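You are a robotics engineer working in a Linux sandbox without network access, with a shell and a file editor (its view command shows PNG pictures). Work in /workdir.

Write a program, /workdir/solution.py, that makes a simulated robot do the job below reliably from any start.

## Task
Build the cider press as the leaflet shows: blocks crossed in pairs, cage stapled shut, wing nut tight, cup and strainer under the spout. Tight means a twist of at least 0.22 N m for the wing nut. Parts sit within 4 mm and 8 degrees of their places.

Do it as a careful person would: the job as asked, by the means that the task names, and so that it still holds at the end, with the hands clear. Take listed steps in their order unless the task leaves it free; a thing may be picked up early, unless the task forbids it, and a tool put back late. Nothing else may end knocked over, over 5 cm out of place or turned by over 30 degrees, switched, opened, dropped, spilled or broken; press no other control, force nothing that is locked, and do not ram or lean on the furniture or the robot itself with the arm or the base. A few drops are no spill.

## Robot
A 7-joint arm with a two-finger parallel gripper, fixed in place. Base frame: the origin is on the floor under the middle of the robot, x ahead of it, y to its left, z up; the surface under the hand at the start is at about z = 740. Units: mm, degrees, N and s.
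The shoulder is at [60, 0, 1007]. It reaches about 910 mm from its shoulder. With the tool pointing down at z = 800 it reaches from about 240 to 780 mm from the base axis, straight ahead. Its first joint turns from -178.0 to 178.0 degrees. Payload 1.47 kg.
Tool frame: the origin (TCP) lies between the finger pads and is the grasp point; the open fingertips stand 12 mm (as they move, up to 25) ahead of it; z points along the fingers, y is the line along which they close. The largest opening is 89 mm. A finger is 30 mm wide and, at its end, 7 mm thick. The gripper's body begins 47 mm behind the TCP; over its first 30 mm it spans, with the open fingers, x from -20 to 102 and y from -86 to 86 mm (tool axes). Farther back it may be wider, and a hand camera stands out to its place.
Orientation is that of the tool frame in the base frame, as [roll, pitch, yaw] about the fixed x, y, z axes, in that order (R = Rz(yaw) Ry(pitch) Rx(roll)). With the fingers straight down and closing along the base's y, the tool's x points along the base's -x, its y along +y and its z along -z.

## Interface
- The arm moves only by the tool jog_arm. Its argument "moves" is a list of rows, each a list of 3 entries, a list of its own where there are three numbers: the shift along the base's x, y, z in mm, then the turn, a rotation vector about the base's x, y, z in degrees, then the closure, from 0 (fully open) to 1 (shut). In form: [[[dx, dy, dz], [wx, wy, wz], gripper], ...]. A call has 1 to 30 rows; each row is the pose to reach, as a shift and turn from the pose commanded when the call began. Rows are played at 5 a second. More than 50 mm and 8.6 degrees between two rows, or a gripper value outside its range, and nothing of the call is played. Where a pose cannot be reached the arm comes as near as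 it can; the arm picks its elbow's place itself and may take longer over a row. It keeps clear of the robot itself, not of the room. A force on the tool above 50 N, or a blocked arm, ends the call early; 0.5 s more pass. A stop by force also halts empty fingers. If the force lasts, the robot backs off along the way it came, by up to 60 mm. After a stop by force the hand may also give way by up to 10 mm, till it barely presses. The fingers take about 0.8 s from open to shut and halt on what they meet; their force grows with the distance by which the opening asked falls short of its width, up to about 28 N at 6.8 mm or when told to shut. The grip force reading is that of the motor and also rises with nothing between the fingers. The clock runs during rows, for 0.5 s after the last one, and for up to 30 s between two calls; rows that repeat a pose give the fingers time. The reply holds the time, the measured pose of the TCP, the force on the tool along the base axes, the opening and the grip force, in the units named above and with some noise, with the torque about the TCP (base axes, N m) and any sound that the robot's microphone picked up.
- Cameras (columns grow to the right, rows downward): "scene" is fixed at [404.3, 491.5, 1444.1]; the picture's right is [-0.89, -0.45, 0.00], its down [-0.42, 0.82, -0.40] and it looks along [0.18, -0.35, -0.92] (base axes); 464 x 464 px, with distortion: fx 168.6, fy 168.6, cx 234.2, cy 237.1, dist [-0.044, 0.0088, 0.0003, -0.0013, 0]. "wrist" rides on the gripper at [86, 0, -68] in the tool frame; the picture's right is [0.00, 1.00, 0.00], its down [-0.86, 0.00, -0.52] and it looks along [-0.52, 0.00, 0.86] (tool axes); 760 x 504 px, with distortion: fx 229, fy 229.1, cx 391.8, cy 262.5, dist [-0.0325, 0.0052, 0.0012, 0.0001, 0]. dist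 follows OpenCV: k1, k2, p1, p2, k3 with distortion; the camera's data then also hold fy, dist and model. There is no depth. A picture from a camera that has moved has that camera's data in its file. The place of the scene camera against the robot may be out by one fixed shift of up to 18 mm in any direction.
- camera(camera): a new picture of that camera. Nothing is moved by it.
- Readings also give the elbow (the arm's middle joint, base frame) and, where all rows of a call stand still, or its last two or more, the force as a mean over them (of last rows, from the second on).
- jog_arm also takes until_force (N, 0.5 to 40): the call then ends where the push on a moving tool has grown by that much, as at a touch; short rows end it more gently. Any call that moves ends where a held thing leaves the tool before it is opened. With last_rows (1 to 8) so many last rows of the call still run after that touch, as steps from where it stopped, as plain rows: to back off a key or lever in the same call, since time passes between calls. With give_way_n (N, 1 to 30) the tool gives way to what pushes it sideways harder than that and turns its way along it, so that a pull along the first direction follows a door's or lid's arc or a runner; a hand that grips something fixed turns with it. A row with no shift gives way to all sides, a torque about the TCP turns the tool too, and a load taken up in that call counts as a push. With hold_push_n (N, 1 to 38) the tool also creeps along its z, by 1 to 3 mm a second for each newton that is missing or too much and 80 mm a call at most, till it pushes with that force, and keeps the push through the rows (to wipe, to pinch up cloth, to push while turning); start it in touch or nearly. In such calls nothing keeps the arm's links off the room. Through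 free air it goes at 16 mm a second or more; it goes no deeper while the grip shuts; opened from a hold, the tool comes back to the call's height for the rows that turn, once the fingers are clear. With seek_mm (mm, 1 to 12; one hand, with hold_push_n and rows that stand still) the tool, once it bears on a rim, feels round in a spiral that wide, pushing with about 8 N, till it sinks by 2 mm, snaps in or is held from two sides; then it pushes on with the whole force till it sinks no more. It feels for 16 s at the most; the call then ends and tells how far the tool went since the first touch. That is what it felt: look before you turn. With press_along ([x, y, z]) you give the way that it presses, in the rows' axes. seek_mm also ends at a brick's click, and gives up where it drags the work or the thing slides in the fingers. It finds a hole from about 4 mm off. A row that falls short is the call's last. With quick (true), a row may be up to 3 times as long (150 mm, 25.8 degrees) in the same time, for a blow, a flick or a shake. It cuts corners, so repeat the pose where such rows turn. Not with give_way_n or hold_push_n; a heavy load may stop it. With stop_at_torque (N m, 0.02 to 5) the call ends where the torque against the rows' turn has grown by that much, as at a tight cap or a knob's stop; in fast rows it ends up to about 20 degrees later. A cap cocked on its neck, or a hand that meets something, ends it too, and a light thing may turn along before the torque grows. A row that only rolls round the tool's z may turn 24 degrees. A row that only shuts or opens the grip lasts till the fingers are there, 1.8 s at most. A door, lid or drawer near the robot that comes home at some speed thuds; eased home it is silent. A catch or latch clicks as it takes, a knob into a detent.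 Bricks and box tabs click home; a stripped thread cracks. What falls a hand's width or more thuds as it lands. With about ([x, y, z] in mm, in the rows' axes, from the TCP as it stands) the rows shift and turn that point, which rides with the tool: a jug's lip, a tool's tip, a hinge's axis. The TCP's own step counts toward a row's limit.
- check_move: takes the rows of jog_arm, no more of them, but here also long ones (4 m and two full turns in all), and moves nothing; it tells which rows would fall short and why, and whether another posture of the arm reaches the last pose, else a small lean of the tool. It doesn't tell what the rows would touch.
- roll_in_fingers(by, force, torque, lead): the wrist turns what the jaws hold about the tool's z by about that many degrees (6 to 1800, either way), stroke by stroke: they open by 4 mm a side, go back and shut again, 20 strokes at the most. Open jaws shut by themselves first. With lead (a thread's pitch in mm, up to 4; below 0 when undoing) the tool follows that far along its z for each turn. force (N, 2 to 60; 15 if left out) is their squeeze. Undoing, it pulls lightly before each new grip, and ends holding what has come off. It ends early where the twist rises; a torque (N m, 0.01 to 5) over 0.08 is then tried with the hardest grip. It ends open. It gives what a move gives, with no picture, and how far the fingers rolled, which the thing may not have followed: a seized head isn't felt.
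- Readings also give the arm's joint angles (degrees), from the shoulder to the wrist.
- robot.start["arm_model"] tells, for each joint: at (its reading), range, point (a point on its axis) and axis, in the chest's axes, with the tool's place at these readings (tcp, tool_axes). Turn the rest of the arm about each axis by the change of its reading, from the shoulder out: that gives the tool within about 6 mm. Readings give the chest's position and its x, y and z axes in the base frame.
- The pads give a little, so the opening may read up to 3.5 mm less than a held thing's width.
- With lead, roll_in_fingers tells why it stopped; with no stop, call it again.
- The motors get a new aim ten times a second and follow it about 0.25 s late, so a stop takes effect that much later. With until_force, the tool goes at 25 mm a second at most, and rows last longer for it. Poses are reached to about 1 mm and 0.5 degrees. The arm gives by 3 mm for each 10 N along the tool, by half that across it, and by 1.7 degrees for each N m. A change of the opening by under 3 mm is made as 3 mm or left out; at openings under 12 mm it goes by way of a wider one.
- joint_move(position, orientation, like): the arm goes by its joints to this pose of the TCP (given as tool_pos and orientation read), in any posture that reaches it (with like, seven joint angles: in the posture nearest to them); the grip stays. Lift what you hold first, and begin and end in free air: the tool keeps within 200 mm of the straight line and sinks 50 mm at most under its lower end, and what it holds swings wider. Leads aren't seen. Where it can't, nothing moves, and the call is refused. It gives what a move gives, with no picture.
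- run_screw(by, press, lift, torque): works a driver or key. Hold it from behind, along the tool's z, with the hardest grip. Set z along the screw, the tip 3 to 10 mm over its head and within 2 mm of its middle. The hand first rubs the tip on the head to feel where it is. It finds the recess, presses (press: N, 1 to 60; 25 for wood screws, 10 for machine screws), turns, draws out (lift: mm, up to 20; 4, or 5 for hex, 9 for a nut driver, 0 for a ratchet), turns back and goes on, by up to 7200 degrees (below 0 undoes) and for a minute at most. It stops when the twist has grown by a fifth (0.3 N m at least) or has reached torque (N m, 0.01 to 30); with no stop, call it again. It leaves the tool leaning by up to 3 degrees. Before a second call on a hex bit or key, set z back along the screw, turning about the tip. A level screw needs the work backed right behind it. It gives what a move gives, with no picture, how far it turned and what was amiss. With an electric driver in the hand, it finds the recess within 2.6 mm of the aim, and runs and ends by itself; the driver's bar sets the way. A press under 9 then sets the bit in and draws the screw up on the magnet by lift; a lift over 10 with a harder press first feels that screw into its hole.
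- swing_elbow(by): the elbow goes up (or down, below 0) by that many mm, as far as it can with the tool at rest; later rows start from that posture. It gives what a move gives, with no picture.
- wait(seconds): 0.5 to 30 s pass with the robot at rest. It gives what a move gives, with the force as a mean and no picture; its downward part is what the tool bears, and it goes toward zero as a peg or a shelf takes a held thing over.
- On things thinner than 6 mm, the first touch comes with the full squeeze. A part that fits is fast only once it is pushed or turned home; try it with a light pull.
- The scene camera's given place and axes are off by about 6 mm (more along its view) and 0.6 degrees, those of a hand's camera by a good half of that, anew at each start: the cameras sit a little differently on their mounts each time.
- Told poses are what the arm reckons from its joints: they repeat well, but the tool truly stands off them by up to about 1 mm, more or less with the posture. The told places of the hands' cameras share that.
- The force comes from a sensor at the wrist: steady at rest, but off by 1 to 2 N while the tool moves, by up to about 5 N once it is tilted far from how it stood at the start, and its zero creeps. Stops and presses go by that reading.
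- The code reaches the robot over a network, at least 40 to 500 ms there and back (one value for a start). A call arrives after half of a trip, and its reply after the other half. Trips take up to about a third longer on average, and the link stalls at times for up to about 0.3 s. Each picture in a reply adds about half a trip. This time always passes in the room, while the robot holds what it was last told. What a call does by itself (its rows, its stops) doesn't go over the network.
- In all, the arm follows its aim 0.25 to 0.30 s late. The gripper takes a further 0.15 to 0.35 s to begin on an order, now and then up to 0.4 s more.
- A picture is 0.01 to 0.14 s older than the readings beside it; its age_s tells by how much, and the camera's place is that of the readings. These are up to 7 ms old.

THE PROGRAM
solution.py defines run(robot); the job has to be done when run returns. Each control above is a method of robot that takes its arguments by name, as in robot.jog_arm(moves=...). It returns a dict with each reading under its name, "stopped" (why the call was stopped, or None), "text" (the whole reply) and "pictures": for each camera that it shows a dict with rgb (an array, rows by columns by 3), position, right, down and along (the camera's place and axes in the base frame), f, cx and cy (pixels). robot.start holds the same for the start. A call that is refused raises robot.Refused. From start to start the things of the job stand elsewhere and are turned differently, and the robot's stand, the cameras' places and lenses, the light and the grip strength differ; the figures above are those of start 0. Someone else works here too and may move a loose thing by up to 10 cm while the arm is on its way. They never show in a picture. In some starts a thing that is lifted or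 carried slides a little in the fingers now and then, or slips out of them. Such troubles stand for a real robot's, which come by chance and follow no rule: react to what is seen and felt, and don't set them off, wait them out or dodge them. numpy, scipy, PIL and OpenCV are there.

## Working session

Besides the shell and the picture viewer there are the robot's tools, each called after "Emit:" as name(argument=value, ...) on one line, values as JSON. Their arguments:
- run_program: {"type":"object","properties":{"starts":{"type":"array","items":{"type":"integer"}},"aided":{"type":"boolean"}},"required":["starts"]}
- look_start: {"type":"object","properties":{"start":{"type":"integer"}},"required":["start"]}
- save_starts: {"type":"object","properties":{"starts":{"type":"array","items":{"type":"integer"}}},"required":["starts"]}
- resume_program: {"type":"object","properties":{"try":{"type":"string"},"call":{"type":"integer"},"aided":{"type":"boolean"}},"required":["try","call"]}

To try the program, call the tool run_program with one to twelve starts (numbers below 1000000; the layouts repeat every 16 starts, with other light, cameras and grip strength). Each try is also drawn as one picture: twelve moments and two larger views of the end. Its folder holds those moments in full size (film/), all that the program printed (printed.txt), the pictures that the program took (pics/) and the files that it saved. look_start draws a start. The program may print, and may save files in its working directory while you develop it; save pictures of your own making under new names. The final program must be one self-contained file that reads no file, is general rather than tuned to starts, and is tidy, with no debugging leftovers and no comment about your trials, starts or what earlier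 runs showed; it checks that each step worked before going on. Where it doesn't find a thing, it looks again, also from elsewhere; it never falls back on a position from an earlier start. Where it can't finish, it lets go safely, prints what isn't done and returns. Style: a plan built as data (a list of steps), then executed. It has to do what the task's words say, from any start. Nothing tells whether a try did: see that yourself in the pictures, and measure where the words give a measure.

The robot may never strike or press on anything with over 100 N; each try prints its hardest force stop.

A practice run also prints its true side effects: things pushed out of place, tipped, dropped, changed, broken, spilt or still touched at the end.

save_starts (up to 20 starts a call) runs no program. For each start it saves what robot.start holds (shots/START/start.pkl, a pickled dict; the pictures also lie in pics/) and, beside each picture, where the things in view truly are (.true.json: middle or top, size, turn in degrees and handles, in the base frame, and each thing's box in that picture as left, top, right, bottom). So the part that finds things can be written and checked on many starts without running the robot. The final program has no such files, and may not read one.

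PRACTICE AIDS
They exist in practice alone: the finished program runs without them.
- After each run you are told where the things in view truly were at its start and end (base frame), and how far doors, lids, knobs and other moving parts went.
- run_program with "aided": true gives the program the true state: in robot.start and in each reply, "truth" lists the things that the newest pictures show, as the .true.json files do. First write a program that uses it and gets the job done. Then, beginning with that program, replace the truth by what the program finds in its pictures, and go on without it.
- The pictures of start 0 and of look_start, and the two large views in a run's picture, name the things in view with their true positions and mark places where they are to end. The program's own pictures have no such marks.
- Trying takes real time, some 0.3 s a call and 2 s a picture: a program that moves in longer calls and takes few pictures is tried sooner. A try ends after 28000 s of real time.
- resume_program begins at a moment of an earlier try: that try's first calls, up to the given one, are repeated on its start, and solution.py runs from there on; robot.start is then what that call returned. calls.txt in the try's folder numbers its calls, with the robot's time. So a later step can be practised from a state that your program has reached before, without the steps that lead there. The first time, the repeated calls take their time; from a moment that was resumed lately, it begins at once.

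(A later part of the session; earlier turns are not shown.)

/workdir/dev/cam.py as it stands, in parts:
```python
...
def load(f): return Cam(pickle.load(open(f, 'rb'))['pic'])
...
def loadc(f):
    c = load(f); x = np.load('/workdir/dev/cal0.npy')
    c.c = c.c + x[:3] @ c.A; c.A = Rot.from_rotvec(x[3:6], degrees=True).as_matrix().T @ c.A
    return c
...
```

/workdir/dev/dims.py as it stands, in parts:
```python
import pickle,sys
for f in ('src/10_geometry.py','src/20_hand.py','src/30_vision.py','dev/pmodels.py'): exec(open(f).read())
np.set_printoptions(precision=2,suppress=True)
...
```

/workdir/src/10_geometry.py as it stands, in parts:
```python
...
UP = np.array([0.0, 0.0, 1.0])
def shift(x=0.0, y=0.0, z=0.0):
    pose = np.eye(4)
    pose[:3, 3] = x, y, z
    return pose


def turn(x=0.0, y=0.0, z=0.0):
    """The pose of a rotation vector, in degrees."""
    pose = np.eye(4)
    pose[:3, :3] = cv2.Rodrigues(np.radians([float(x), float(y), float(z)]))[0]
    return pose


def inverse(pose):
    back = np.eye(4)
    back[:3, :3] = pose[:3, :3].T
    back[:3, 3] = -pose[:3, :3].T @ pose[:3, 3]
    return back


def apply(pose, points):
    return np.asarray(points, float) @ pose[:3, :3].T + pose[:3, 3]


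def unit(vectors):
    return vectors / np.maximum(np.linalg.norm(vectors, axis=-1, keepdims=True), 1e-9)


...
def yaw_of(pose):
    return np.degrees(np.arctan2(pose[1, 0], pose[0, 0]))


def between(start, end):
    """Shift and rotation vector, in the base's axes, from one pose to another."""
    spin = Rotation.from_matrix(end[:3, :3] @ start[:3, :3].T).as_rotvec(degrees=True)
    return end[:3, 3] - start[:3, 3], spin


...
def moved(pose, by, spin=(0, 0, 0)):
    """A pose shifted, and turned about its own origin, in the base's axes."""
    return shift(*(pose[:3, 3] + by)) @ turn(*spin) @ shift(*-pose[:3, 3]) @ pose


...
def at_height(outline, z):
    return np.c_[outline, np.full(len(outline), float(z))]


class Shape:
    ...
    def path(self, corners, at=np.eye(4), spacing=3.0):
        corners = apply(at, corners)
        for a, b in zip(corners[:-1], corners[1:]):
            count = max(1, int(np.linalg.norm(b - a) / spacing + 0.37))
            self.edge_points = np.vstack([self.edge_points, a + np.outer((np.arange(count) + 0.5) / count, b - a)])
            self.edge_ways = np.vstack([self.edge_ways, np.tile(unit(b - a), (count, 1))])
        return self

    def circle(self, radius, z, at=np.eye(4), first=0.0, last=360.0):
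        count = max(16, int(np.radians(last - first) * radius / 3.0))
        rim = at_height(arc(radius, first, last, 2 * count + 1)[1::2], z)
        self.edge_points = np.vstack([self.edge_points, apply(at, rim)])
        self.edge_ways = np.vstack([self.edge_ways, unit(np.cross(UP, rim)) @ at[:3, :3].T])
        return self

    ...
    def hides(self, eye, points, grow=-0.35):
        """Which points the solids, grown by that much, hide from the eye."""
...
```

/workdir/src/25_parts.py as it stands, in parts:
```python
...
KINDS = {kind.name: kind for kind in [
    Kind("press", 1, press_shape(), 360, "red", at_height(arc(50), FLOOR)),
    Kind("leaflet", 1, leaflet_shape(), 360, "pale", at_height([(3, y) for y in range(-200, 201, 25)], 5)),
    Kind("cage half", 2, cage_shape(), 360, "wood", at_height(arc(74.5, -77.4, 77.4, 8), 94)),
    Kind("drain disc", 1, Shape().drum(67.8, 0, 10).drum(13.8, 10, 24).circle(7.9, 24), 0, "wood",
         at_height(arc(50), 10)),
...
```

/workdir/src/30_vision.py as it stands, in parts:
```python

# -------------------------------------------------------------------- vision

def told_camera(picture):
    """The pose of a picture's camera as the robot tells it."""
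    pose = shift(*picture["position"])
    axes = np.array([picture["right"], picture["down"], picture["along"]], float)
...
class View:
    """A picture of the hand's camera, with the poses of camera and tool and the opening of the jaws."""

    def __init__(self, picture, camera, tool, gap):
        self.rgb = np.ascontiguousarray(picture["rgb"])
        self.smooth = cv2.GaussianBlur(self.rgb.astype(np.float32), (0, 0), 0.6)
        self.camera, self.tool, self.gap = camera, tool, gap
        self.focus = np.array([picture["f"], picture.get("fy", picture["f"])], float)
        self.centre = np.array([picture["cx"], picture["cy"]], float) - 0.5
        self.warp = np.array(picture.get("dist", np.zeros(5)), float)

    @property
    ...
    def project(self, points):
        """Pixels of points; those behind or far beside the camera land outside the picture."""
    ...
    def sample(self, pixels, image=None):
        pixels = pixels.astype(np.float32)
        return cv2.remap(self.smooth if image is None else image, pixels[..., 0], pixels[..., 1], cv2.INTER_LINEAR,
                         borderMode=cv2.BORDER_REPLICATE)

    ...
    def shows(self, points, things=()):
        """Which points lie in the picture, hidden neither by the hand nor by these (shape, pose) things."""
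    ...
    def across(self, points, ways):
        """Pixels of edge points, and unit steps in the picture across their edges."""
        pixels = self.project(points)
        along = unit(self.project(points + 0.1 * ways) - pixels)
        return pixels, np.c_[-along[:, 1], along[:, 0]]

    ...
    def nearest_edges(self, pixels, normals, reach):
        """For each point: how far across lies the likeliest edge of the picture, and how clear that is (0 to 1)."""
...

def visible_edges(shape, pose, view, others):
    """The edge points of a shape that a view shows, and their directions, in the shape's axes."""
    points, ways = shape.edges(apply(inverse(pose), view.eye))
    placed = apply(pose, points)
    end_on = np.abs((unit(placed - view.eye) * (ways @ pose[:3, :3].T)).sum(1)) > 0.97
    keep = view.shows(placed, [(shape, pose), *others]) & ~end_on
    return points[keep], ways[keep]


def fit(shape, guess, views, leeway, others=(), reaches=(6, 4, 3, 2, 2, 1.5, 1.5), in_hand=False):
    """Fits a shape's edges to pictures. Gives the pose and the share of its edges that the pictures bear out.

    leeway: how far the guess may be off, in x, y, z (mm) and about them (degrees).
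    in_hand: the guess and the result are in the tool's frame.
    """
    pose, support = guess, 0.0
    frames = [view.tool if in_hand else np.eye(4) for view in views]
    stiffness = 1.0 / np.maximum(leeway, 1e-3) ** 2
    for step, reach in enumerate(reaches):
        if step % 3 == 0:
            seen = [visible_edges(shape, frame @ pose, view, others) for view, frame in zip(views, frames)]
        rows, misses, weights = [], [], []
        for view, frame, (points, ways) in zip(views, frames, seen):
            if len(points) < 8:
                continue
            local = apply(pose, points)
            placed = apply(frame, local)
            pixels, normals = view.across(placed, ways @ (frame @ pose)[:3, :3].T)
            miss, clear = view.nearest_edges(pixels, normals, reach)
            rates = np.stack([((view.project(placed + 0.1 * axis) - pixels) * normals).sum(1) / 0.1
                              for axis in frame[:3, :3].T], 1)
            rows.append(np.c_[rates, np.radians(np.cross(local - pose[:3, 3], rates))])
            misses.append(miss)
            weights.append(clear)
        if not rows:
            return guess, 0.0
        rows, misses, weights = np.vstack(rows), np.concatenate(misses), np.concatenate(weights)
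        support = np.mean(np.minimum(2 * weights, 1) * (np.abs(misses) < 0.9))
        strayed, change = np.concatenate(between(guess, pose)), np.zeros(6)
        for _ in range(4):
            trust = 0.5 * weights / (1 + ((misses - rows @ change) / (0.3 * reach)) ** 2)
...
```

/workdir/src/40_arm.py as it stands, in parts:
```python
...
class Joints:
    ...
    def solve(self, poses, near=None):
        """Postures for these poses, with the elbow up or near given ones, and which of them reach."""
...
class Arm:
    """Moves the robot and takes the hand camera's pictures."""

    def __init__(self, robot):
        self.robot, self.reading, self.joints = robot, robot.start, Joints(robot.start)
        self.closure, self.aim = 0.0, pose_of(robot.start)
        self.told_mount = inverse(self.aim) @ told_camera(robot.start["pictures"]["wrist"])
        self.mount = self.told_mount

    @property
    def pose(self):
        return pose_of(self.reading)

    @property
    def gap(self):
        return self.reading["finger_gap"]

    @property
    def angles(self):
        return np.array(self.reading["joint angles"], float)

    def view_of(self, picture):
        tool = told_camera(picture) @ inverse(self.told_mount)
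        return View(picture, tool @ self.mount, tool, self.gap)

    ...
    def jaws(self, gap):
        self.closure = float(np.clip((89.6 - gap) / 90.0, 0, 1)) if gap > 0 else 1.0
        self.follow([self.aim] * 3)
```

View /workdir/view/cells0.png

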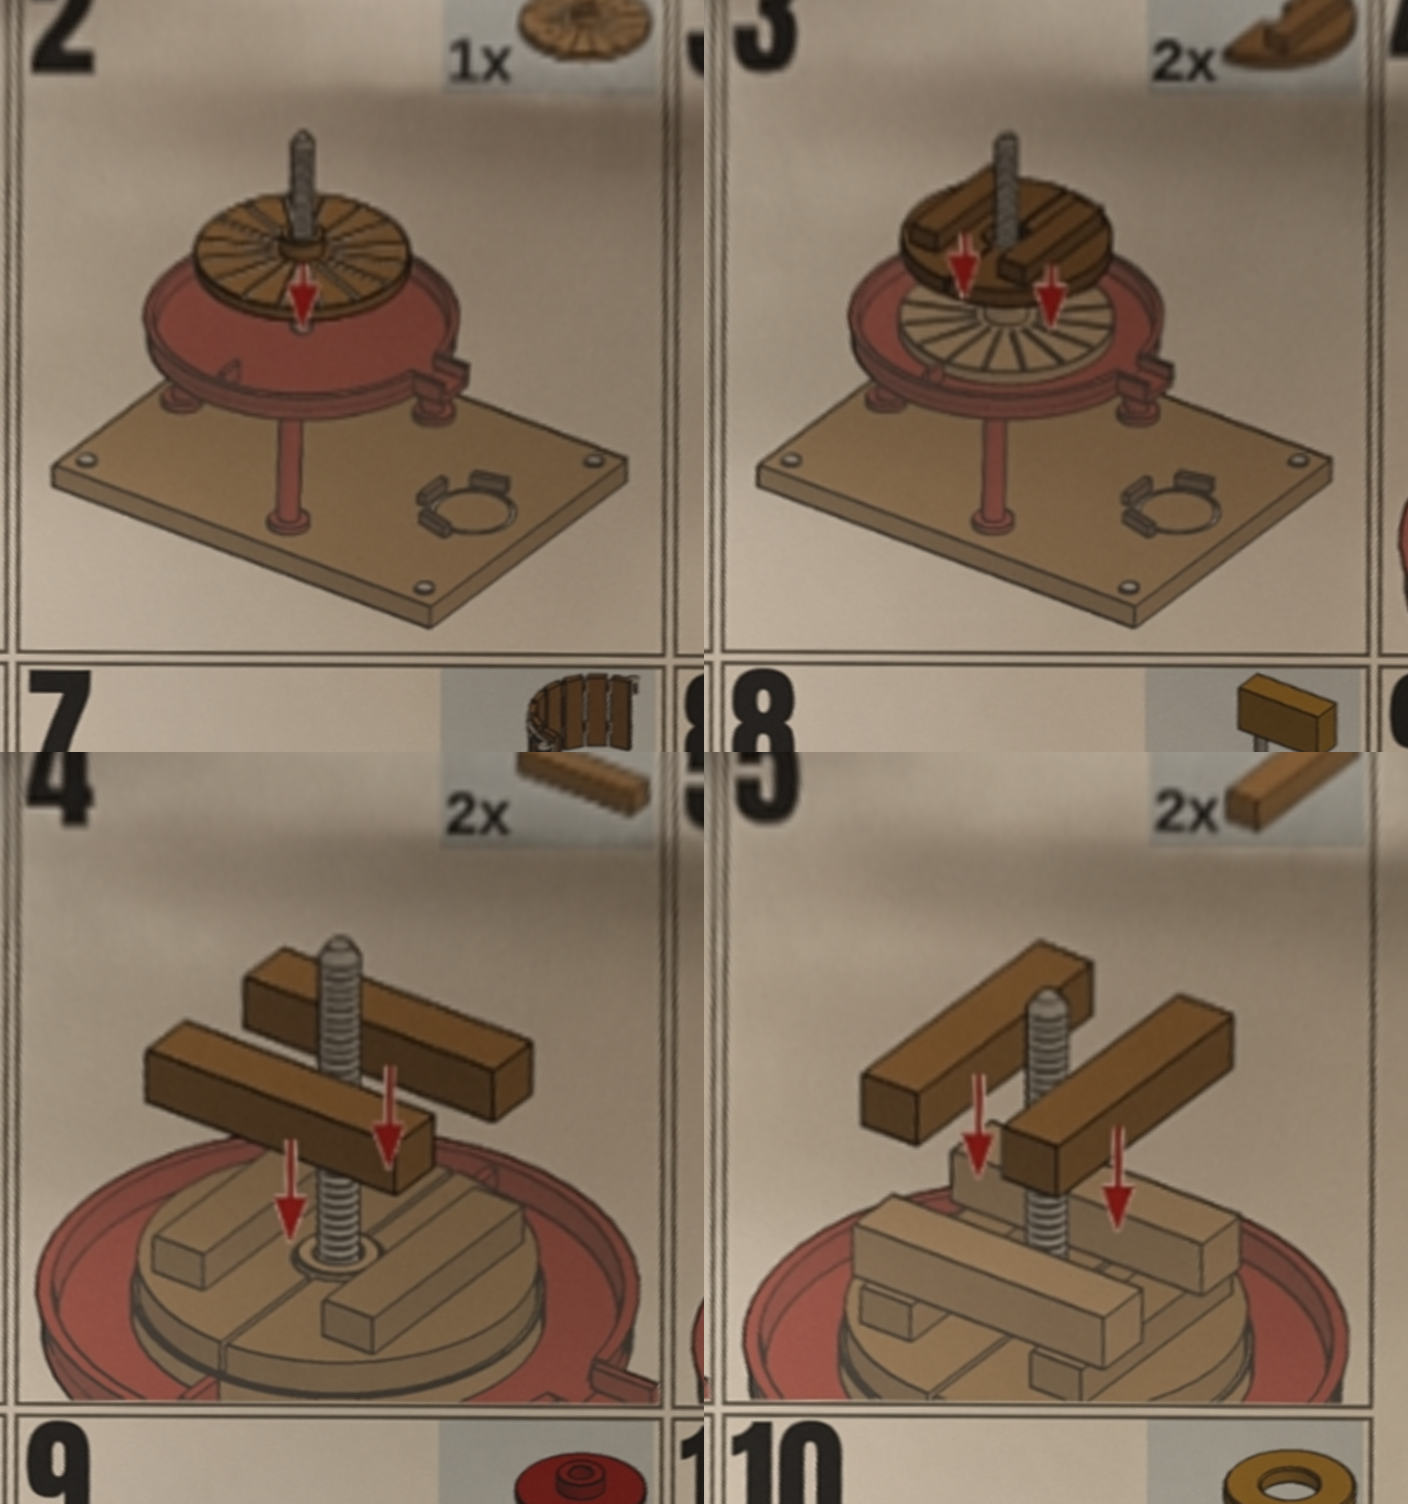

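View /workdir/view/cells1.png

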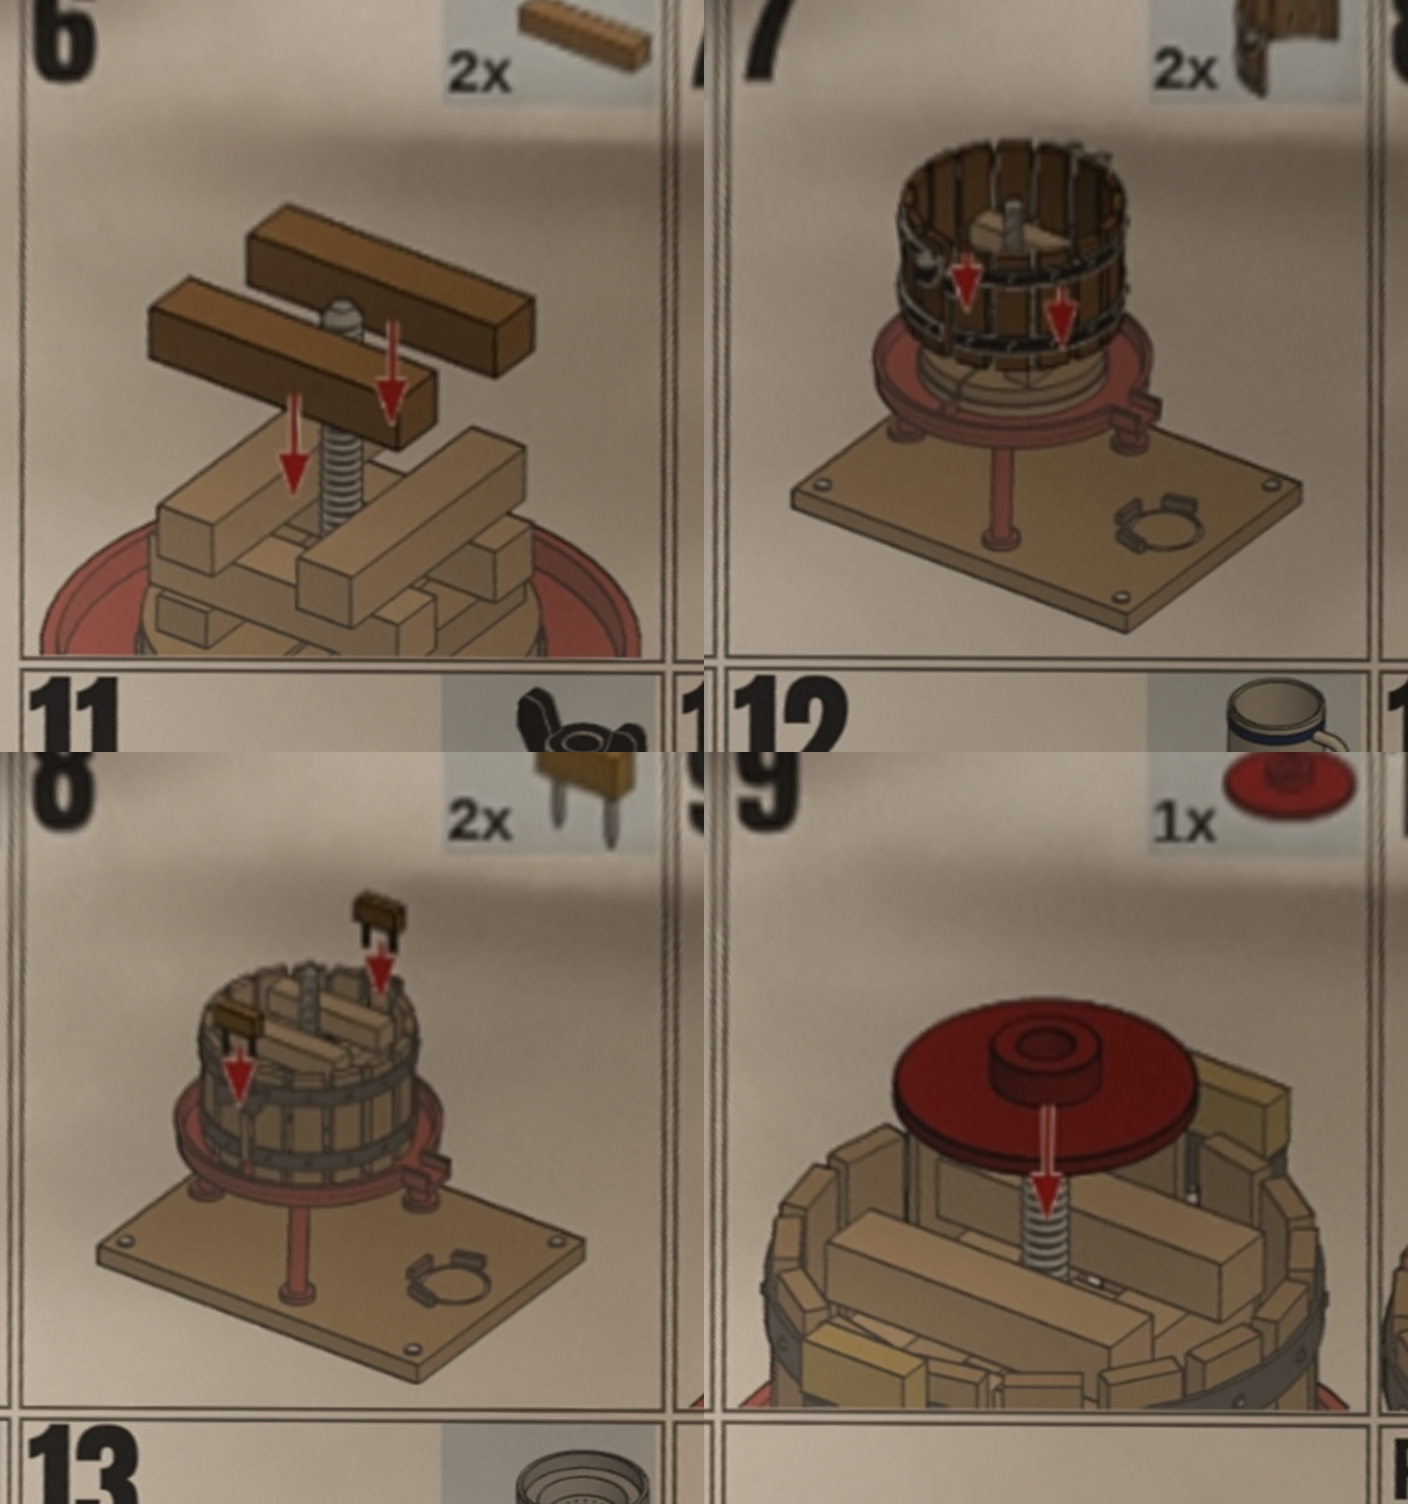

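```bash
cd /workdir && cat > dev/util.py <<'EOF'
import sys, pickle, json, glob, time, os
import numpy as np, cv2
def load_src(upto=None):
    g = {}
    src = ''.join(open(f).read() for f in sorted(glob.glob('/workdir/src/[0-9]*.py')))
    open('/tmp/sol_mod.py', 'w').write(src)
    sys.path.insert(0, '/tmp')
    import importlib
    return importlib.import_module('sol_mod')
def sheet(ims, cols, out='/workdir/view/a.png'):
    h = max(i.shape[0] for i in ims); w = max(i.shape[1] for i in ims)
    ims = [cv2.copyMakeBorder(np.ascontiguousarray(i), 0, h-i.shape[0], 0, w-i.shape[1], 0) for i in ims]
    while len(ims) % cols: ims.append(np.zeros_like(ims[0]))
    cv2.imwrite(out, np.vstack([np.hstack(ims[i:i+cols]) for i in range(0, len(ims), cols)]))
class FakeRobot:
    def __init__(s, start): s.start = start
def truth(s):
    out = {}
    for f in glob.glob('/workdir/shots/%d/pics/000_*.true.json' % s):
        for t in json.load(open(f))['things']: out[(t['name'], tuple(t['centre']))] = t
    return list(out.values())
EOF
python3 - <<'EOF'
import sys; sys.path.insert(0,'/workdir/dev')
from util import *
ims=[]
for s in (0,1,2,3,4,5,7,9,10,12,13,14):
    d=pickle.load(open(f'/workdir/runs/008_start{s}/survey.pkl','rb'))
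    im=d['pics'][7]['rgb'][:330,80:680,::-1].copy(); cv2.putText(im,str(s),(5,20),0,0.7,(0,255,0),2); ims.append(im)
sheet(ims,3)
EOF
```

```text
(no output)
```

View /workdir/view/a.png

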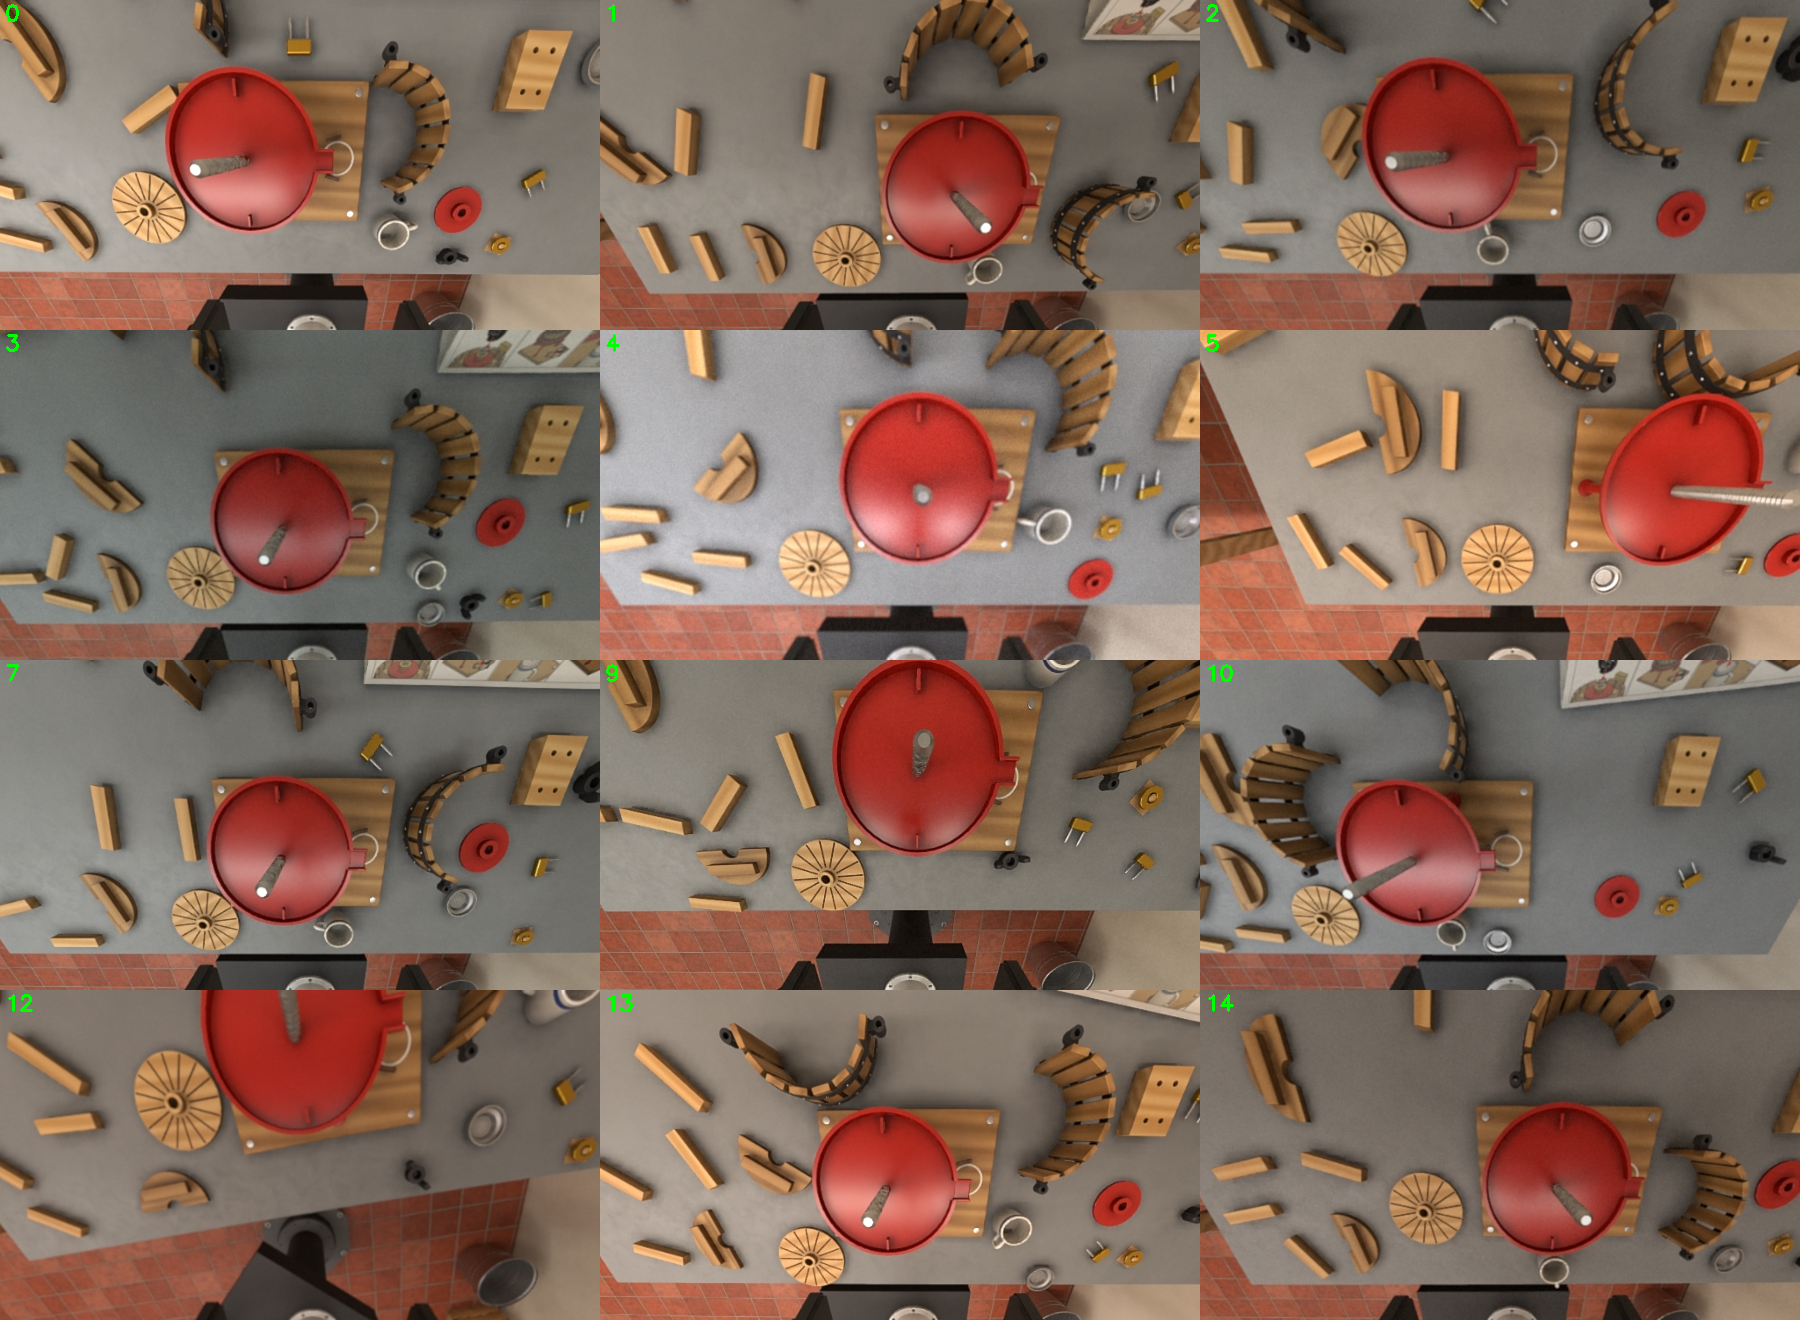

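```bash
cd /workdir && python3 - <<'EOF'
import re
s=open('src/30_vision.py').read()
i=s.index('def visible_edges')
s=s[:i]+'''def visible_edges(shape, pose, view, others):
    """The edge points of a shape that a view shows, and their directions, in the shape's axes."""
    points, ways = shape.edges(apply(inverse(pose), view.eye))
    placed = apply(pose, points)
    end_on = np.abs((unit(placed - view.eye) * (ways @ pose[:3, :3].T)).sum(1)) > 0.97
    keep = view.shows(placed, [(shape, pose), *others]) & ~end_on
    return points[keep], ways[keep]


def misfit(view, pose, edges, reach):
    """For placed edge points: the pixels that each moves per mm, that it is off, and how clear its edge is."""
    points, ways = apply(pose, edges[0]), edges[1] @ pose[:3, :3].T
    pixels, normals = view.across(points, ways)
    rates = np.stack([((view.project(points + 0.1 * axis) - pixels) * normals).sum(1) / 0.1 for axis in np.eye(3)], 1)
    return (points, rates, *view.nearest_edges(pixels, normals, reach))


def leverage(points, rates, frame):
    """The pixels that points move per mm along, and per degree about, the axes of a frame."""
    return np.c_[rates @ frame[:3, :3], np.radians(np.cross(points - frame[:3, 3], rates)) @ frame[:3, :3]]


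def best_step(equations, strayed, leeway, reach):
    """The step that best explains the misses, with outliers played down, and the share of edges borne out."""
    rows, misses, clear = (np.concatenate(part) for part in zip(*equations))
    stiffness, step = 1.0 / np.maximum(leeway, 1e-3) ** 2, np.zeros(len(leeway))
    for _ in range(4):
        trust = 0.5 * clear / (1 + ((misses - rows @ step) / (0.3 * reach)) ** 2)
        step = np.linalg.solve(rows.T * trust @ rows + np.diag(stiffness), rows.T * trust @ misses - stiffness * strayed)
    return step, np.mean(np.minimum(2 * clear, 1) * (np.abs(misses) < 0.9))


def fit(shape, guess, views, leeway, others=(), reaches=(6, 4, 3, 2, 2, 1.5, 1.5), in_hand=False):
    """Fits a shape's edges to pictures. Gives the pose and the share of its edges that the pictures bear out.

    leeway: how far the guess may be off, in x, y, z (mm) and about them (degrees).
    in_hand: the guess and the result are in the tool's frame.
    """
    pose, support = guess, 0.0
    frames = [view.tool if in_hand else np.eye(4) for view in views]
    for count, reach in enumerate(reaches):
        if count % 3 == 0:
            seen = [visible_edges(shape, frame @ pose, view, others) for view, frame in zip(views, frames)]
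        equations = []
        for view, frame, edges in zip(views, frames, seen):
            if len(edges[0]) >= 8:
                points, rates, misses, clear = misfit(view, frame @ pose, edges, reach)
                equations.append((leverage(points, rates, frame @ shift(*pose[:3, 3])), misses, clear))
        if not equations:
            return guess, 0.0
        step, support = best_step(equations, np.concatenate(between(guess, pose)), leeway, reach)
        pose = moved(pose, step[:3], step[3:])
    return pose, support


def calibrate(shape, guess, views, others=()):
    """Fits a fixed thing together with the camera's place on the hand. Gives its pose, that place and the support."""
    leeway = np.array([20, 20, 2, 0.05, 0.05, 3, 3, 3, 8, 0.6, 0.6, 0.6])
    pose, mount, strayed = guess, views[0].mount, np.zeros(12)
    for count, reach in enumerate((10, 8, 6, 4, 3, 2, 2, 1.5, 1.5, 1.5)):
        if count % 3 == 0:
            seen = [visible_edges(shape, pose, view, others) for view in views]
        equations = []
        for view, edges in zip(views, seen):
            if len(edges[0]) >= 8:
                points, rates, misses, clear = misfit(view, pose, edges, reach)
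                rows = np.c_[leverage(points, rates, shift(*pose[:3, 3])), -leverage(points, rates, view.camera)]
                equations.append((rows, misses, clear))
        step, support = best_step(equations, strayed, leeway, reach)
        strayed += step
        pose, mount = moved(pose, step[:3], step[3:6]), mount @ shift(*step[6:9]) @ turn(*step[9:])
        for view in views:
            view.mount = mount
    return pose, mount, support


class Chart:
    """A patch of the table on which the edges of several pictures are laid together, height by height."""
    CELL, COARSE = 2.0, 8

    def __init__(self, frame, half_sizes, views, others):
        self.frame, self.views, self.others, self.layers = frame, views, others, {}
        self.counts = [fft.next_fast_len(int(half / self.CELL / self.COARSE * 2) + 1) for half in half_sizes]
        self.size = tuple(self.COARSE * count for count in self.counts)
        cells = np.meshgrid(*((np.arange(count) + 0.5) * self.COARSE - 0.5 for count in self.counts))
        self.grid = self.place_of(np.stack(cells, -1).reshape(-1, 2))

    def place_of(self, cells):
        return apply(self.frame, at_height((cells - np.array(self.size) / 2) * self.CELL, 0))

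    def spread(self, values):
        return cv2.resize(values.reshape(*self.counts[::-1], -1).astype(np.float32), self.size)

    def layer(self, height):
        """The spectrum of the edges' doubled directions at a height above the table."""
        if height not in self.layers:
            points, total, weights = self.grid + height * UP, 0.0, 0.02
            for view in self.views:
                trust = view.shows(points, self.others) * (400 / np.linalg.norm(points - view.eye, axis=1)) ** 4
                if trust.any():
                    trust = self.spread(np.minimum(trust, 3))
                    image = view.sample(self.spread(view.project(points)))
                    dx, dy = (cv2.Sobel(image, -1, *order, scale=0.125) for order in ((1, 0), (0, 1)))
                    square = cv2.transform(dx * dx - dy * dy, SUM) + 2j * cv2.transform(dx * dy, SUM)
                    faint = (0.012 * (cv2.transform(image, SUM) + 120)) ** 2
                    total, weights = total + trust * square / (np.abs(square) + faint), weights + trust
            self.layers[height] = fft.fft2(np.zeros(self.size[::-1], np.complex64) + total / weights)
        return self.layers[height]

    def matches(self, shape, period, rest, count):
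        """The level poses, best first, at which a shape's outline from above meets the most edges."""
        points, ways = shape.edges(shape.middle + 900 * UP)
        keep = (np.abs(ways[:, 2]) < 0.3) & ~shape.hides(shape.middle + 900 * UP, points)
        points, ways = apply(rest, points[keep]), ways[keep]
        heights = np.round(points[:, 2] / 4) * 4
        levels, members = np.unique(heights, return_counts=True)
        levels = levels[np.argsort(-members)[:2]]
        best, yaws = np.full(self.size[::-1], -1, np.float32), np.zeros(self.size[::-1], np.float32)
        for yaw in np.linspace(0, period, int(np.radians(period) * shape.radius / 5) + 1, endpoint=False):
            spectrum = 0
            for level in levels:
                cells = np.round(apply(turn(z=yaw), points[heights == level])[:, 1::-1] / self.CELL).astype(int)
                normals = 1j * (ways[heights == level] @ [1, 1j, 0]) * np.exp(1j * np.radians(yaw))
                pattern = np.zeros(self.size[::-1], np.complex64)
                np.add.at(pattern, tuple((cells % self.size[::-1]).T), normals ** 2)
                spectrum = spectrum + self.layer(level) * fft.fft2(pattern).conj()
            score = fft.ifft2(spectrum).real / np.isin(heights, levels).sum()
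            yaws[score > best] = yaw
            best = np.maximum(best, score)
        rows, columns = np.nonzero((best == cv2.dilate(best, np.ones((13, 13)))) & (best > 0.1))
        for index in np.argsort(-best[rows, columns])[:count]:
            row, column = rows[index], columns[index]
            place = self.place_of(np.array([[column, row]]))[0]
            yield shift(*place) @ turn(z=yaw_of(self.frame) + yaws[row, column]) @ rest, best[row, column]
'''
s=s.replace('''# -------------------------------------------------------------------- vision
''','''# -------------------------------------------------------------------- vision

SUM = np.ones((1, 3), np.float32)

''')
s=s.replace('''"""A picture of the hand's camera, with the poses of camera and tool and the opening of the jaws."""

    def __init__(self, picture, camera, tool, gap):''','''"""A picture of the hand's camera, with the tool's pose, the camera's place on it and the jaws' opening."""

    def __init__(self, picture, tool, mount, gap):''')
s=s.replace("self.camera, self.tool, self.gap = camera, tool, gap","self.tool, self.mount, self.gap = tool, mount, gap")
s=s.replace('''    @property
    def eye(self):''','''    @property
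    def camera(self):
        return self.tool @ self.mount

    @property
    def eye(self):''')
open('src/30_vision.py','w').write(s)
s=open('src/40_arm.py').read()
s=s.replace("return View(picture, tool @ self.mount, tool, self.gap)","return View(picture, tool, self.mount, self.gap)")
open('src/40_arm.py','w').write(s)
EOF
cat > dev/t_press.py <<'EOF'
import sys; sys.path.insert(0,'/workdir/dev')
from util import *
S=load_src(); np.set_printoptions(precision=2,suppress=True,linewidth=160)
for s in (0,1,2,3,4,5,7,9,10,12,13,14):
    d=pickle.load(open(f'/workdir/runs/008_start{s}/survey.pkl','rb'))
    arm=S.Arm(FakeRobot(d['start'])); views=[arm.view_of(p) for p in d['pics']]
    t=time.time(); K=S.KINDS['press']
    ch=S.Chart(S.shift(450,0,740),(450,600),views[:1],[])
    c=list(ch.matches(K.shape,360,np.eye(4),3))
    t1=time.time()-t
    pose,sup=S.fit(K.shape,c[0][0],views[:1],np.array([20,20,10,.1,.1,5]))
    p2,m,sup2=S.calibrate(K.shape,pose,views[6:])
    dm=S.inverse(arm.told_mount)@m
    print(s,[round(float(x[1]),2) for x in c],pose[:3,3],round(S.yaw_of(pose),1),round(sup,2),'|',p2[:3,3],round(S.yaw_of(p2),2),round(sup2,2),*S.between(np.eye(4),dm),round(t1,1),round(time.time()-t,1))
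EOF
python3 dev/t_press.py
```

```text
0 [0.64, 0.24, 0.2] [463.76  90.99 731.14] -90.3 0.85 | [458.73  89.89 739.4 ] -90.01 0.82 [ 0.52  0.46 -8.88] [-0.17 -0.09 -0.43] 3.7 4.6
1 [0.67, 0.28, 0.23] [404.33 -59.78 741.95] -89.7 0.77 | [409.71 -59.5  739.71] -90.03 0.76 [-1.35  1.56  2.4 ] [-0.35  0.24  0.42] 4.0 4.8
2 [0.68, 0.25, 0.22] [457.1   95.64 742.64] -89.9 0.77 | [461.26  90.36 739.84] -89.93 0.79 [-2.75  1.23  4.33] [-0.17 -0.28 -0.03] 4.5 5.3
3 [0.56, 0.27, 0.22] [412.25  38.8  729.28] -89.7 0.72 | [409.99  39.21 738.73] -89.93 0.79 [ 1.96  2.34 -9.41] [-0.08 -0.23  0.24] 4.4 5.3
4 [0.68, 0.23, 0.22] [459.17 -12.68 738.89] -89.9 0.78 | [459.52 -11.15 739.62] -89.95 0.73 [ 1.65 -0.3   0.11] [-0.02 -0.05  0.01] 4.4 5.3
5 [0.73, 0.28, 0.25] [ 460.13 -209.58  743.67] -90.1 0.9 | [ 461.3  -212.08  741.  ] -90.12 0.75 [-1.92  0.41  2.35] [ 0.07 -0.05  0.01] 4.2 4.9
7 [0.61, 0.23, 0.22] [410.25  37.59 739.25] -90.0 0.78 | [410.39  39.17 739.8 ] -89.91 0.81 [ 0.92 -0.39 -2.59] [-0.14  0.2  -0.04] 4.2 5.0
9 [0.66, 0.26, 0.24] [510.6  -16.06 734.4 ] -90.4 0.83 | [511.85 -10.71 740.11] -90.09 0.79 [ 1.7  -0.12 -2.09] [-0.61  0.33 -0.05] 3.9 4.8
10 [0.71, 0.26, 0.21] [415.73 140.15 735.57] -90.0 0.85 | [410.93 140.45 739.82] -90.01 0.81 [ 0.94 -1.08 -5.64] [ 0.05 -0.05 -0.06] 4.5 5.4
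12 [0.61, 0.23, 0.23] [478.92 322.41 742.56] -45.1 0.77 | [472.24 317.69 737.91] -44.97 0.62 [-1.72 -2.49  1.15] [ 0.53 -0.23 -0.34] 3.9 4.7
13 [0.6, 0.25, 0.24] [408.34  44.44 733.44] -90.3 0.75 | [407.67  41.52 740.02] -89.74 0.81 [-2.99  0.91 -3.58] [ 0.07 -0.14 -0.27] 3.9 4.9
14 [0.73, 0.21, 0.21] [406.62 -60.03 743.17] -89.9 0.87 | [410.9  -59.88 740.13] -89.97 0.76 [1.3  0.39 3.88] [-0.21 -0.25  0.09] 4.2 5.1
```

```bash
cd /workdir && cat > dev/t_survey.py <<'EOF'
import sys; sys.path.insert(0,'/workdir/dev')
from util import *
S=load_src(); np.set_printoptions(precision=2,suppress=True,linewidth=160)
def draw(view, things, scale=1, col=(0,255,0)):
    im=cv2.resize(view.rgb[...,::-1],None,fx=scale,fy=scale,interpolation=cv2.INTER_CUBIC)
    for shape,pose in things:
        p,_=S.visible_edges(shape,pose,view,[])
        for u in (view.project(S.apply(pose,p))+0.5)*scale-0.5: cv2.circle(im,tuple(int(round(a)) for a in u),0,col,-1)
    return im
for s in map(int,sys.argv[1:]):
    d=pickle.load(open(f'/workdir/runs/008_start{s}/survey.pkl','rb'))
    arm=S.Arm(FakeRobot(d['start'])); views=[arm.view_of(p) for p in d['pics']]
    t=time.time(); K=S.KINDS['press']
    ch=S.Chart(S.shift(450,0,740),(300,450),views[:1],[])
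    pose=next(ch.matches(K.shape,360,np.eye(4),3))[0]
    pose,m,sup=S.calibrate(K.shape,pose,views[6:])
    for v in views: v.mount=m
    known=[(K.shape,pose)]
    ch=S.Chart(pose,(850,420),views[1:9],known)
    for k in list(S.KINDS.values())[1:]:
        t=time.time()
        rest=S.shift(z=8.2) if k.name=='washer' else np.eye(4)
        out=[]
        for g,sc in ch.matches(k.shape,k.period,rest,k.count+3):
            near=sorted(views[1:9],key=lambda v:np.linalg.norm(v.eye-g[:3,3]))
            near=[v for v in near if v.shows(S.apply(g,k.spots),known).mean()>0.5][:3]
            p,sup=S.fit(k.shape,g,near,np.array([4,4,.5,.1,.1,5]),known,reaches=(3,2,2,1.5))
            cols=[np.median(v.sample(v.project(S.apply(p,k.spots))[None])[0],0) for v in near]
            col=np.median(cols,0) if cols else np.zeros(3)
            out.append('(%.0f %.0f %.0f) %.2f/%.2f [%d %d %d]'%(*p[:2,3],S.yaw_of(p),sc,sup,*col))
        print(k.name,'%.1fs'%(time.time()-t),' | '.join(out))
EOF
python3 dev/t_survey.py 0 3
```

```text
leaflet 7.0s (229 13 0) 0.67/0.58 [138 103 95] | (229 36 -0) 0.67/0.62 [138 103 95] | (229 -23 0) 0.67/0.56 [129 103 95] | (229 -6 -0) 0.67/0.56 [125 103 94]
cage half 3.8s (491 -102 -77) 0.62/0.86 [175 127 79] | (635 198 -32) 0.56/0.86 [167 122 77] | (445 92 -178) 0.31/0.00 [0 0 0] | (473 94 -2) 0.30/0.00 [0 0 0] | (114 180 58) 0.25/0.15 [106 71 58]
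drain disc 0.7s (371 309 -90) 0.72/0.92 [196 149 95] | (54 1 -90) 0.44/0.26 [159 146 132] | (322 510 -90) 0.34/0.44 [151 134 94] | (612 440 -90) 0.33/0.28 [147 131 86]
half-moon board 3.0s (323 507 -71) 0.75/0.93 [148 108 70] | (606 445 -68) 0.73/0.89 [151 110 68] | (446 613 -4) 0.51/0.36 [143 123 98] | (451 582 162) 0.49/0.26 [172 162 138] | (513 599 175) 0.48/0.34 [144 133 122]
staple rest 1.1s (579 -320 0) 0.89/0.98 [200 149 88] | (531 -320 -0) 0.39/0.45 [143 117 93] | (627 -320 0) 0.36/0.44 [100 95 83] | (603 -320 0) 0.34/0.49 [204 152 93]
pressure plate 0.2s (370 -278 -90) 0.87/0.95 [164 62 56] | (598 -436 -90) 0.36/0.19 [92 86 77] | (493 -130 -90) 0.31/0.24 [93 88 83] | (572 -330 -90) 0.28/0.23 [146 108 76]
cup 2.3s (337 -144 -73) 0.75/0.83 [192 180 163] | (704 -403 -67) 0.37/0.44 [158 145 127] | (414 34 97) 0.36/0.34 [102 62 35] | (80 -421 9) 0.33/0.21 [157 123 102]
block 1.5s (531 254 -63) 0.82/0.88 [228 173 111] | (420 597 72) 0.81/0.91 [253 203 136] | (311 597 74) 0.80/0.89 [246 186 122] | (479 608 85) 0.78/0.80 [252 199 135] | (609 553 -90) 0.77/0.98 [235 175 106] | (555 605 81) 0.75/0.88 [216 166 109] | (331 589 74) 0.60/0.42 [89 66 45] | (626 419 22) 0.55/0.47 [188 141 88] | (578 72 -89) 0.53/0.33 [80 74 69]
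strainer 0.7s (599 -434 -90) 0.71/0.81 [126 113 98] | (302 -382 -90) 0.54/0.27 [123 113 89] | (459 -42 -90) 0.43/0.00 [0 0 0] | (408 338 -90) 0.40/0.46 [200 151 96]
washer 0.1s (303 -381 -90) 0.90/0.97 [176 129 38] | (370 -277 -90) 0.57/0.66 [166 61 54] | (278 -278 -90) 0.56/0.54 [64 60 57] | (596 -432 -90) 0.48/0.54 [117 105 95]
wing nut 0.5s (300 -381 -3) 0.66/0.35 [160 115 62] | (278 -279 -83) 0.63/0.91 [64 60 57] | (370 -278 -4) 0.63/0.45 [163 63 57] | (598 -436 -12) 0.45/0.44 [116 110 97]
staple 1.0s (600 20 91) 0.63/0.63 [163 113 29] | (617 20 -90) 0.63/0.84 [163 113 29] | (437 -394 -52) 0.55/0.61 [157 112 30] | (349 356 97) 0.50/0.68 [197 148 91] | (400 571 71) 0.49/0.44 [250 193 126]
leaflet 7.0s (621 -386 -179) 0.55/0.44 [73 76 72] | (180 192 -1) 0.53/0.37 [95 94 93] | (180 168 -1) 0.53/0.40 [96 92 89] | (622 -441 -179) 0.51/0.40 [74 76 72]
cage half 3.9s (479 -151 -69) 0.58/0.80 [128 98 60] | (625 202 -25) 0.53/0.84 [127 98 60] | (434 39 8) 0.35/0.00 [0 0 0] | (378 37 154) 0.31/0.00 [0 0 0] | (116 177 46) 0.28/0.18 [86 65 54]
drain disc 0.6s (293 224 -90) 0.68/0.93 [153 123 81] | (55 -1 -90) 0.47/0.26 [124 121 111] | (285 427 -90) 0.41/0.48 [120 112 90] | (493 339 -90) 0.36/0.43 [104 106 81]
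half-moon board 2.7s (285 425 -94) 0.80/0.95 [123 98 65] | (492 342 130) 0.71/0.87 [115 86 51] | (270 614 2) 0.49/0.33 [92 91 88] | (216 533 -17) 0.48/0.32 [105 99 83] | (576 586 -57) 0.47/0.27 [85 77 66]
staple rest 1.0s (530 -371 0) 0.84/0.90 [139 109 68] | (482 -371 -0) 0.39/0.41 [121 83 67] | (445 828 -90) 0.33/0.29 [104 60 45] | (554 -371 -0) 0.33/0.44 [141 113 70]
pressure plate 0.2s (401 -355 -90) 0.87/0.91 [119 33 29] | (223 -250 -90) 0.35/0.32 [87 92 89] | (78 -7 -90) 0.29/0.23 [116 114 103] | (121 -89 -90) 0.28/0.22 [44 44 43]
cup 2.1s (318 -216 -138) 0.74/0.73 [138 136 125] | (215 -267 -163) 0.38/0.41 [88 92 89] | (646 -545 105) 0.37/0.35 [114 101 87] | (114 -486 45) 0.35/0.19 [117 98 84]
block 1.3s (345 497 -37) 0.82/0.99 [179 145 96] | (247 519 72) 0.79/0.87 [177 142 93] | (303 612 -88) 0.76/0.76 [182 148 98] | (591 556 32) 0.76/0.84 [171 139 88] | (503 559 -85) 0.76/0.74 [167 132 83] | (687 391 -80) 0.74/0.79 [167 132 80] | (267 512 72) 0.63/0.44 [76 79 76] | (325 613 -88) 0.60/0.45 [87 90 88] | (168 92 -90) 0.58/0.29 [40 37 35]
strainer 0.6s (211 -259 -90) 0.71/0.64 [137 142 140] | (243 -435 -90) 0.50/0.31 [88 87 69] | (410 -93 -90) 0.43/0.00 [0 0 0] | (333 237 -90) 0.40/0.45 [152 123 83]
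washer 0.1s (242 -436 -90) 0.89/0.88 [150 120 40] | (213 -259 -90) 0.54/0.64 [114 119 117] | (236 -339 -90) 0.54/0.46 [41 42 40] | (401 -355 -90) 0.54/0.50 [122 34 29]
wing nut 0.5s (242 -433 -2) 0.70/0.36 [137 110 42] | (401 -355 46) 0.63/0.46 [121 35 30] | (235 -340 -21) 0.61/0.81 [46 47 46] | (212 -260 -20) 0.45/0.46 [115 119 117]
staple 0.7s (239 -504 26) 0.64/0.77 [122 90 24] | (247 -520 -153) 0.62/0.60 [122 90 24] | (441 -485 -72) 0.57/0.67 [114 84 22] | (424 -491 108) 0.56/0.88 [114 84 22] | (311 581 -90) 0.48/0.36 [180 146 98]
```

```bash
cd /workdir && cat >> dev/util.py <<'EOF'
def draw(S, view, things, scale=1, col=(0,255,0), others=()):
    im=cv2.resize(view.rgb[...,::-1],None,fx=scale,fy=scale,interpolation=cv2.INTER_CUBIC)
    for shape,pose in things:
        p,_=S.visible_edges(shape,pose,view,others)
        for u in (view.project(S.apply(pose,p))+0.5)*scale-0.5: cv2.circle(im,tuple(int(round(a)) for a in u),0 if scale<3 else 1,col,-1)
    return im
def survey_views(S, s):
    d=pickle.load(open(f'/workdir/runs/008_start{s}/survey.pkl','rb'))
    arm=S.Arm(FakeRobot(d['start'])); views=[arm.view_of(p) for p in d['pics']]
    f=f'/tmp/cal_{s}.pkl'
    if not os.path.exists(f):
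        K=S.KINDS['press']
        ch=S.Chart(S.shift(450,0,740),(300,450),views[:1],[])
        pose=next(ch.matches(K.shape,360,np.eye(4),3))[0]
        pose,m,sup=S.calibrate(K.shape,pose,views[6:]); pickle.dump((pose,m),open(f,'wb'))
    pose,m=pickle.load(open(f,'rb'))
    for v in views: v.mount=m
    arm.mount=m
    return arm,views,pose
EOF
python3 - <<'EOF'
import sys; sys.path.insert(0,'/workdir/dev')
from util import *
S=load_src()
arm,views,press=survey_views(S,0)
L=S.KINDS['leaflet'].shape
g=S.shift(684,-250,740)
sheet([draw(S,views[i],[(L,g)]) for i in (0,1,2,3,5,10)],2)
EOF
```

```text
(no output)
```

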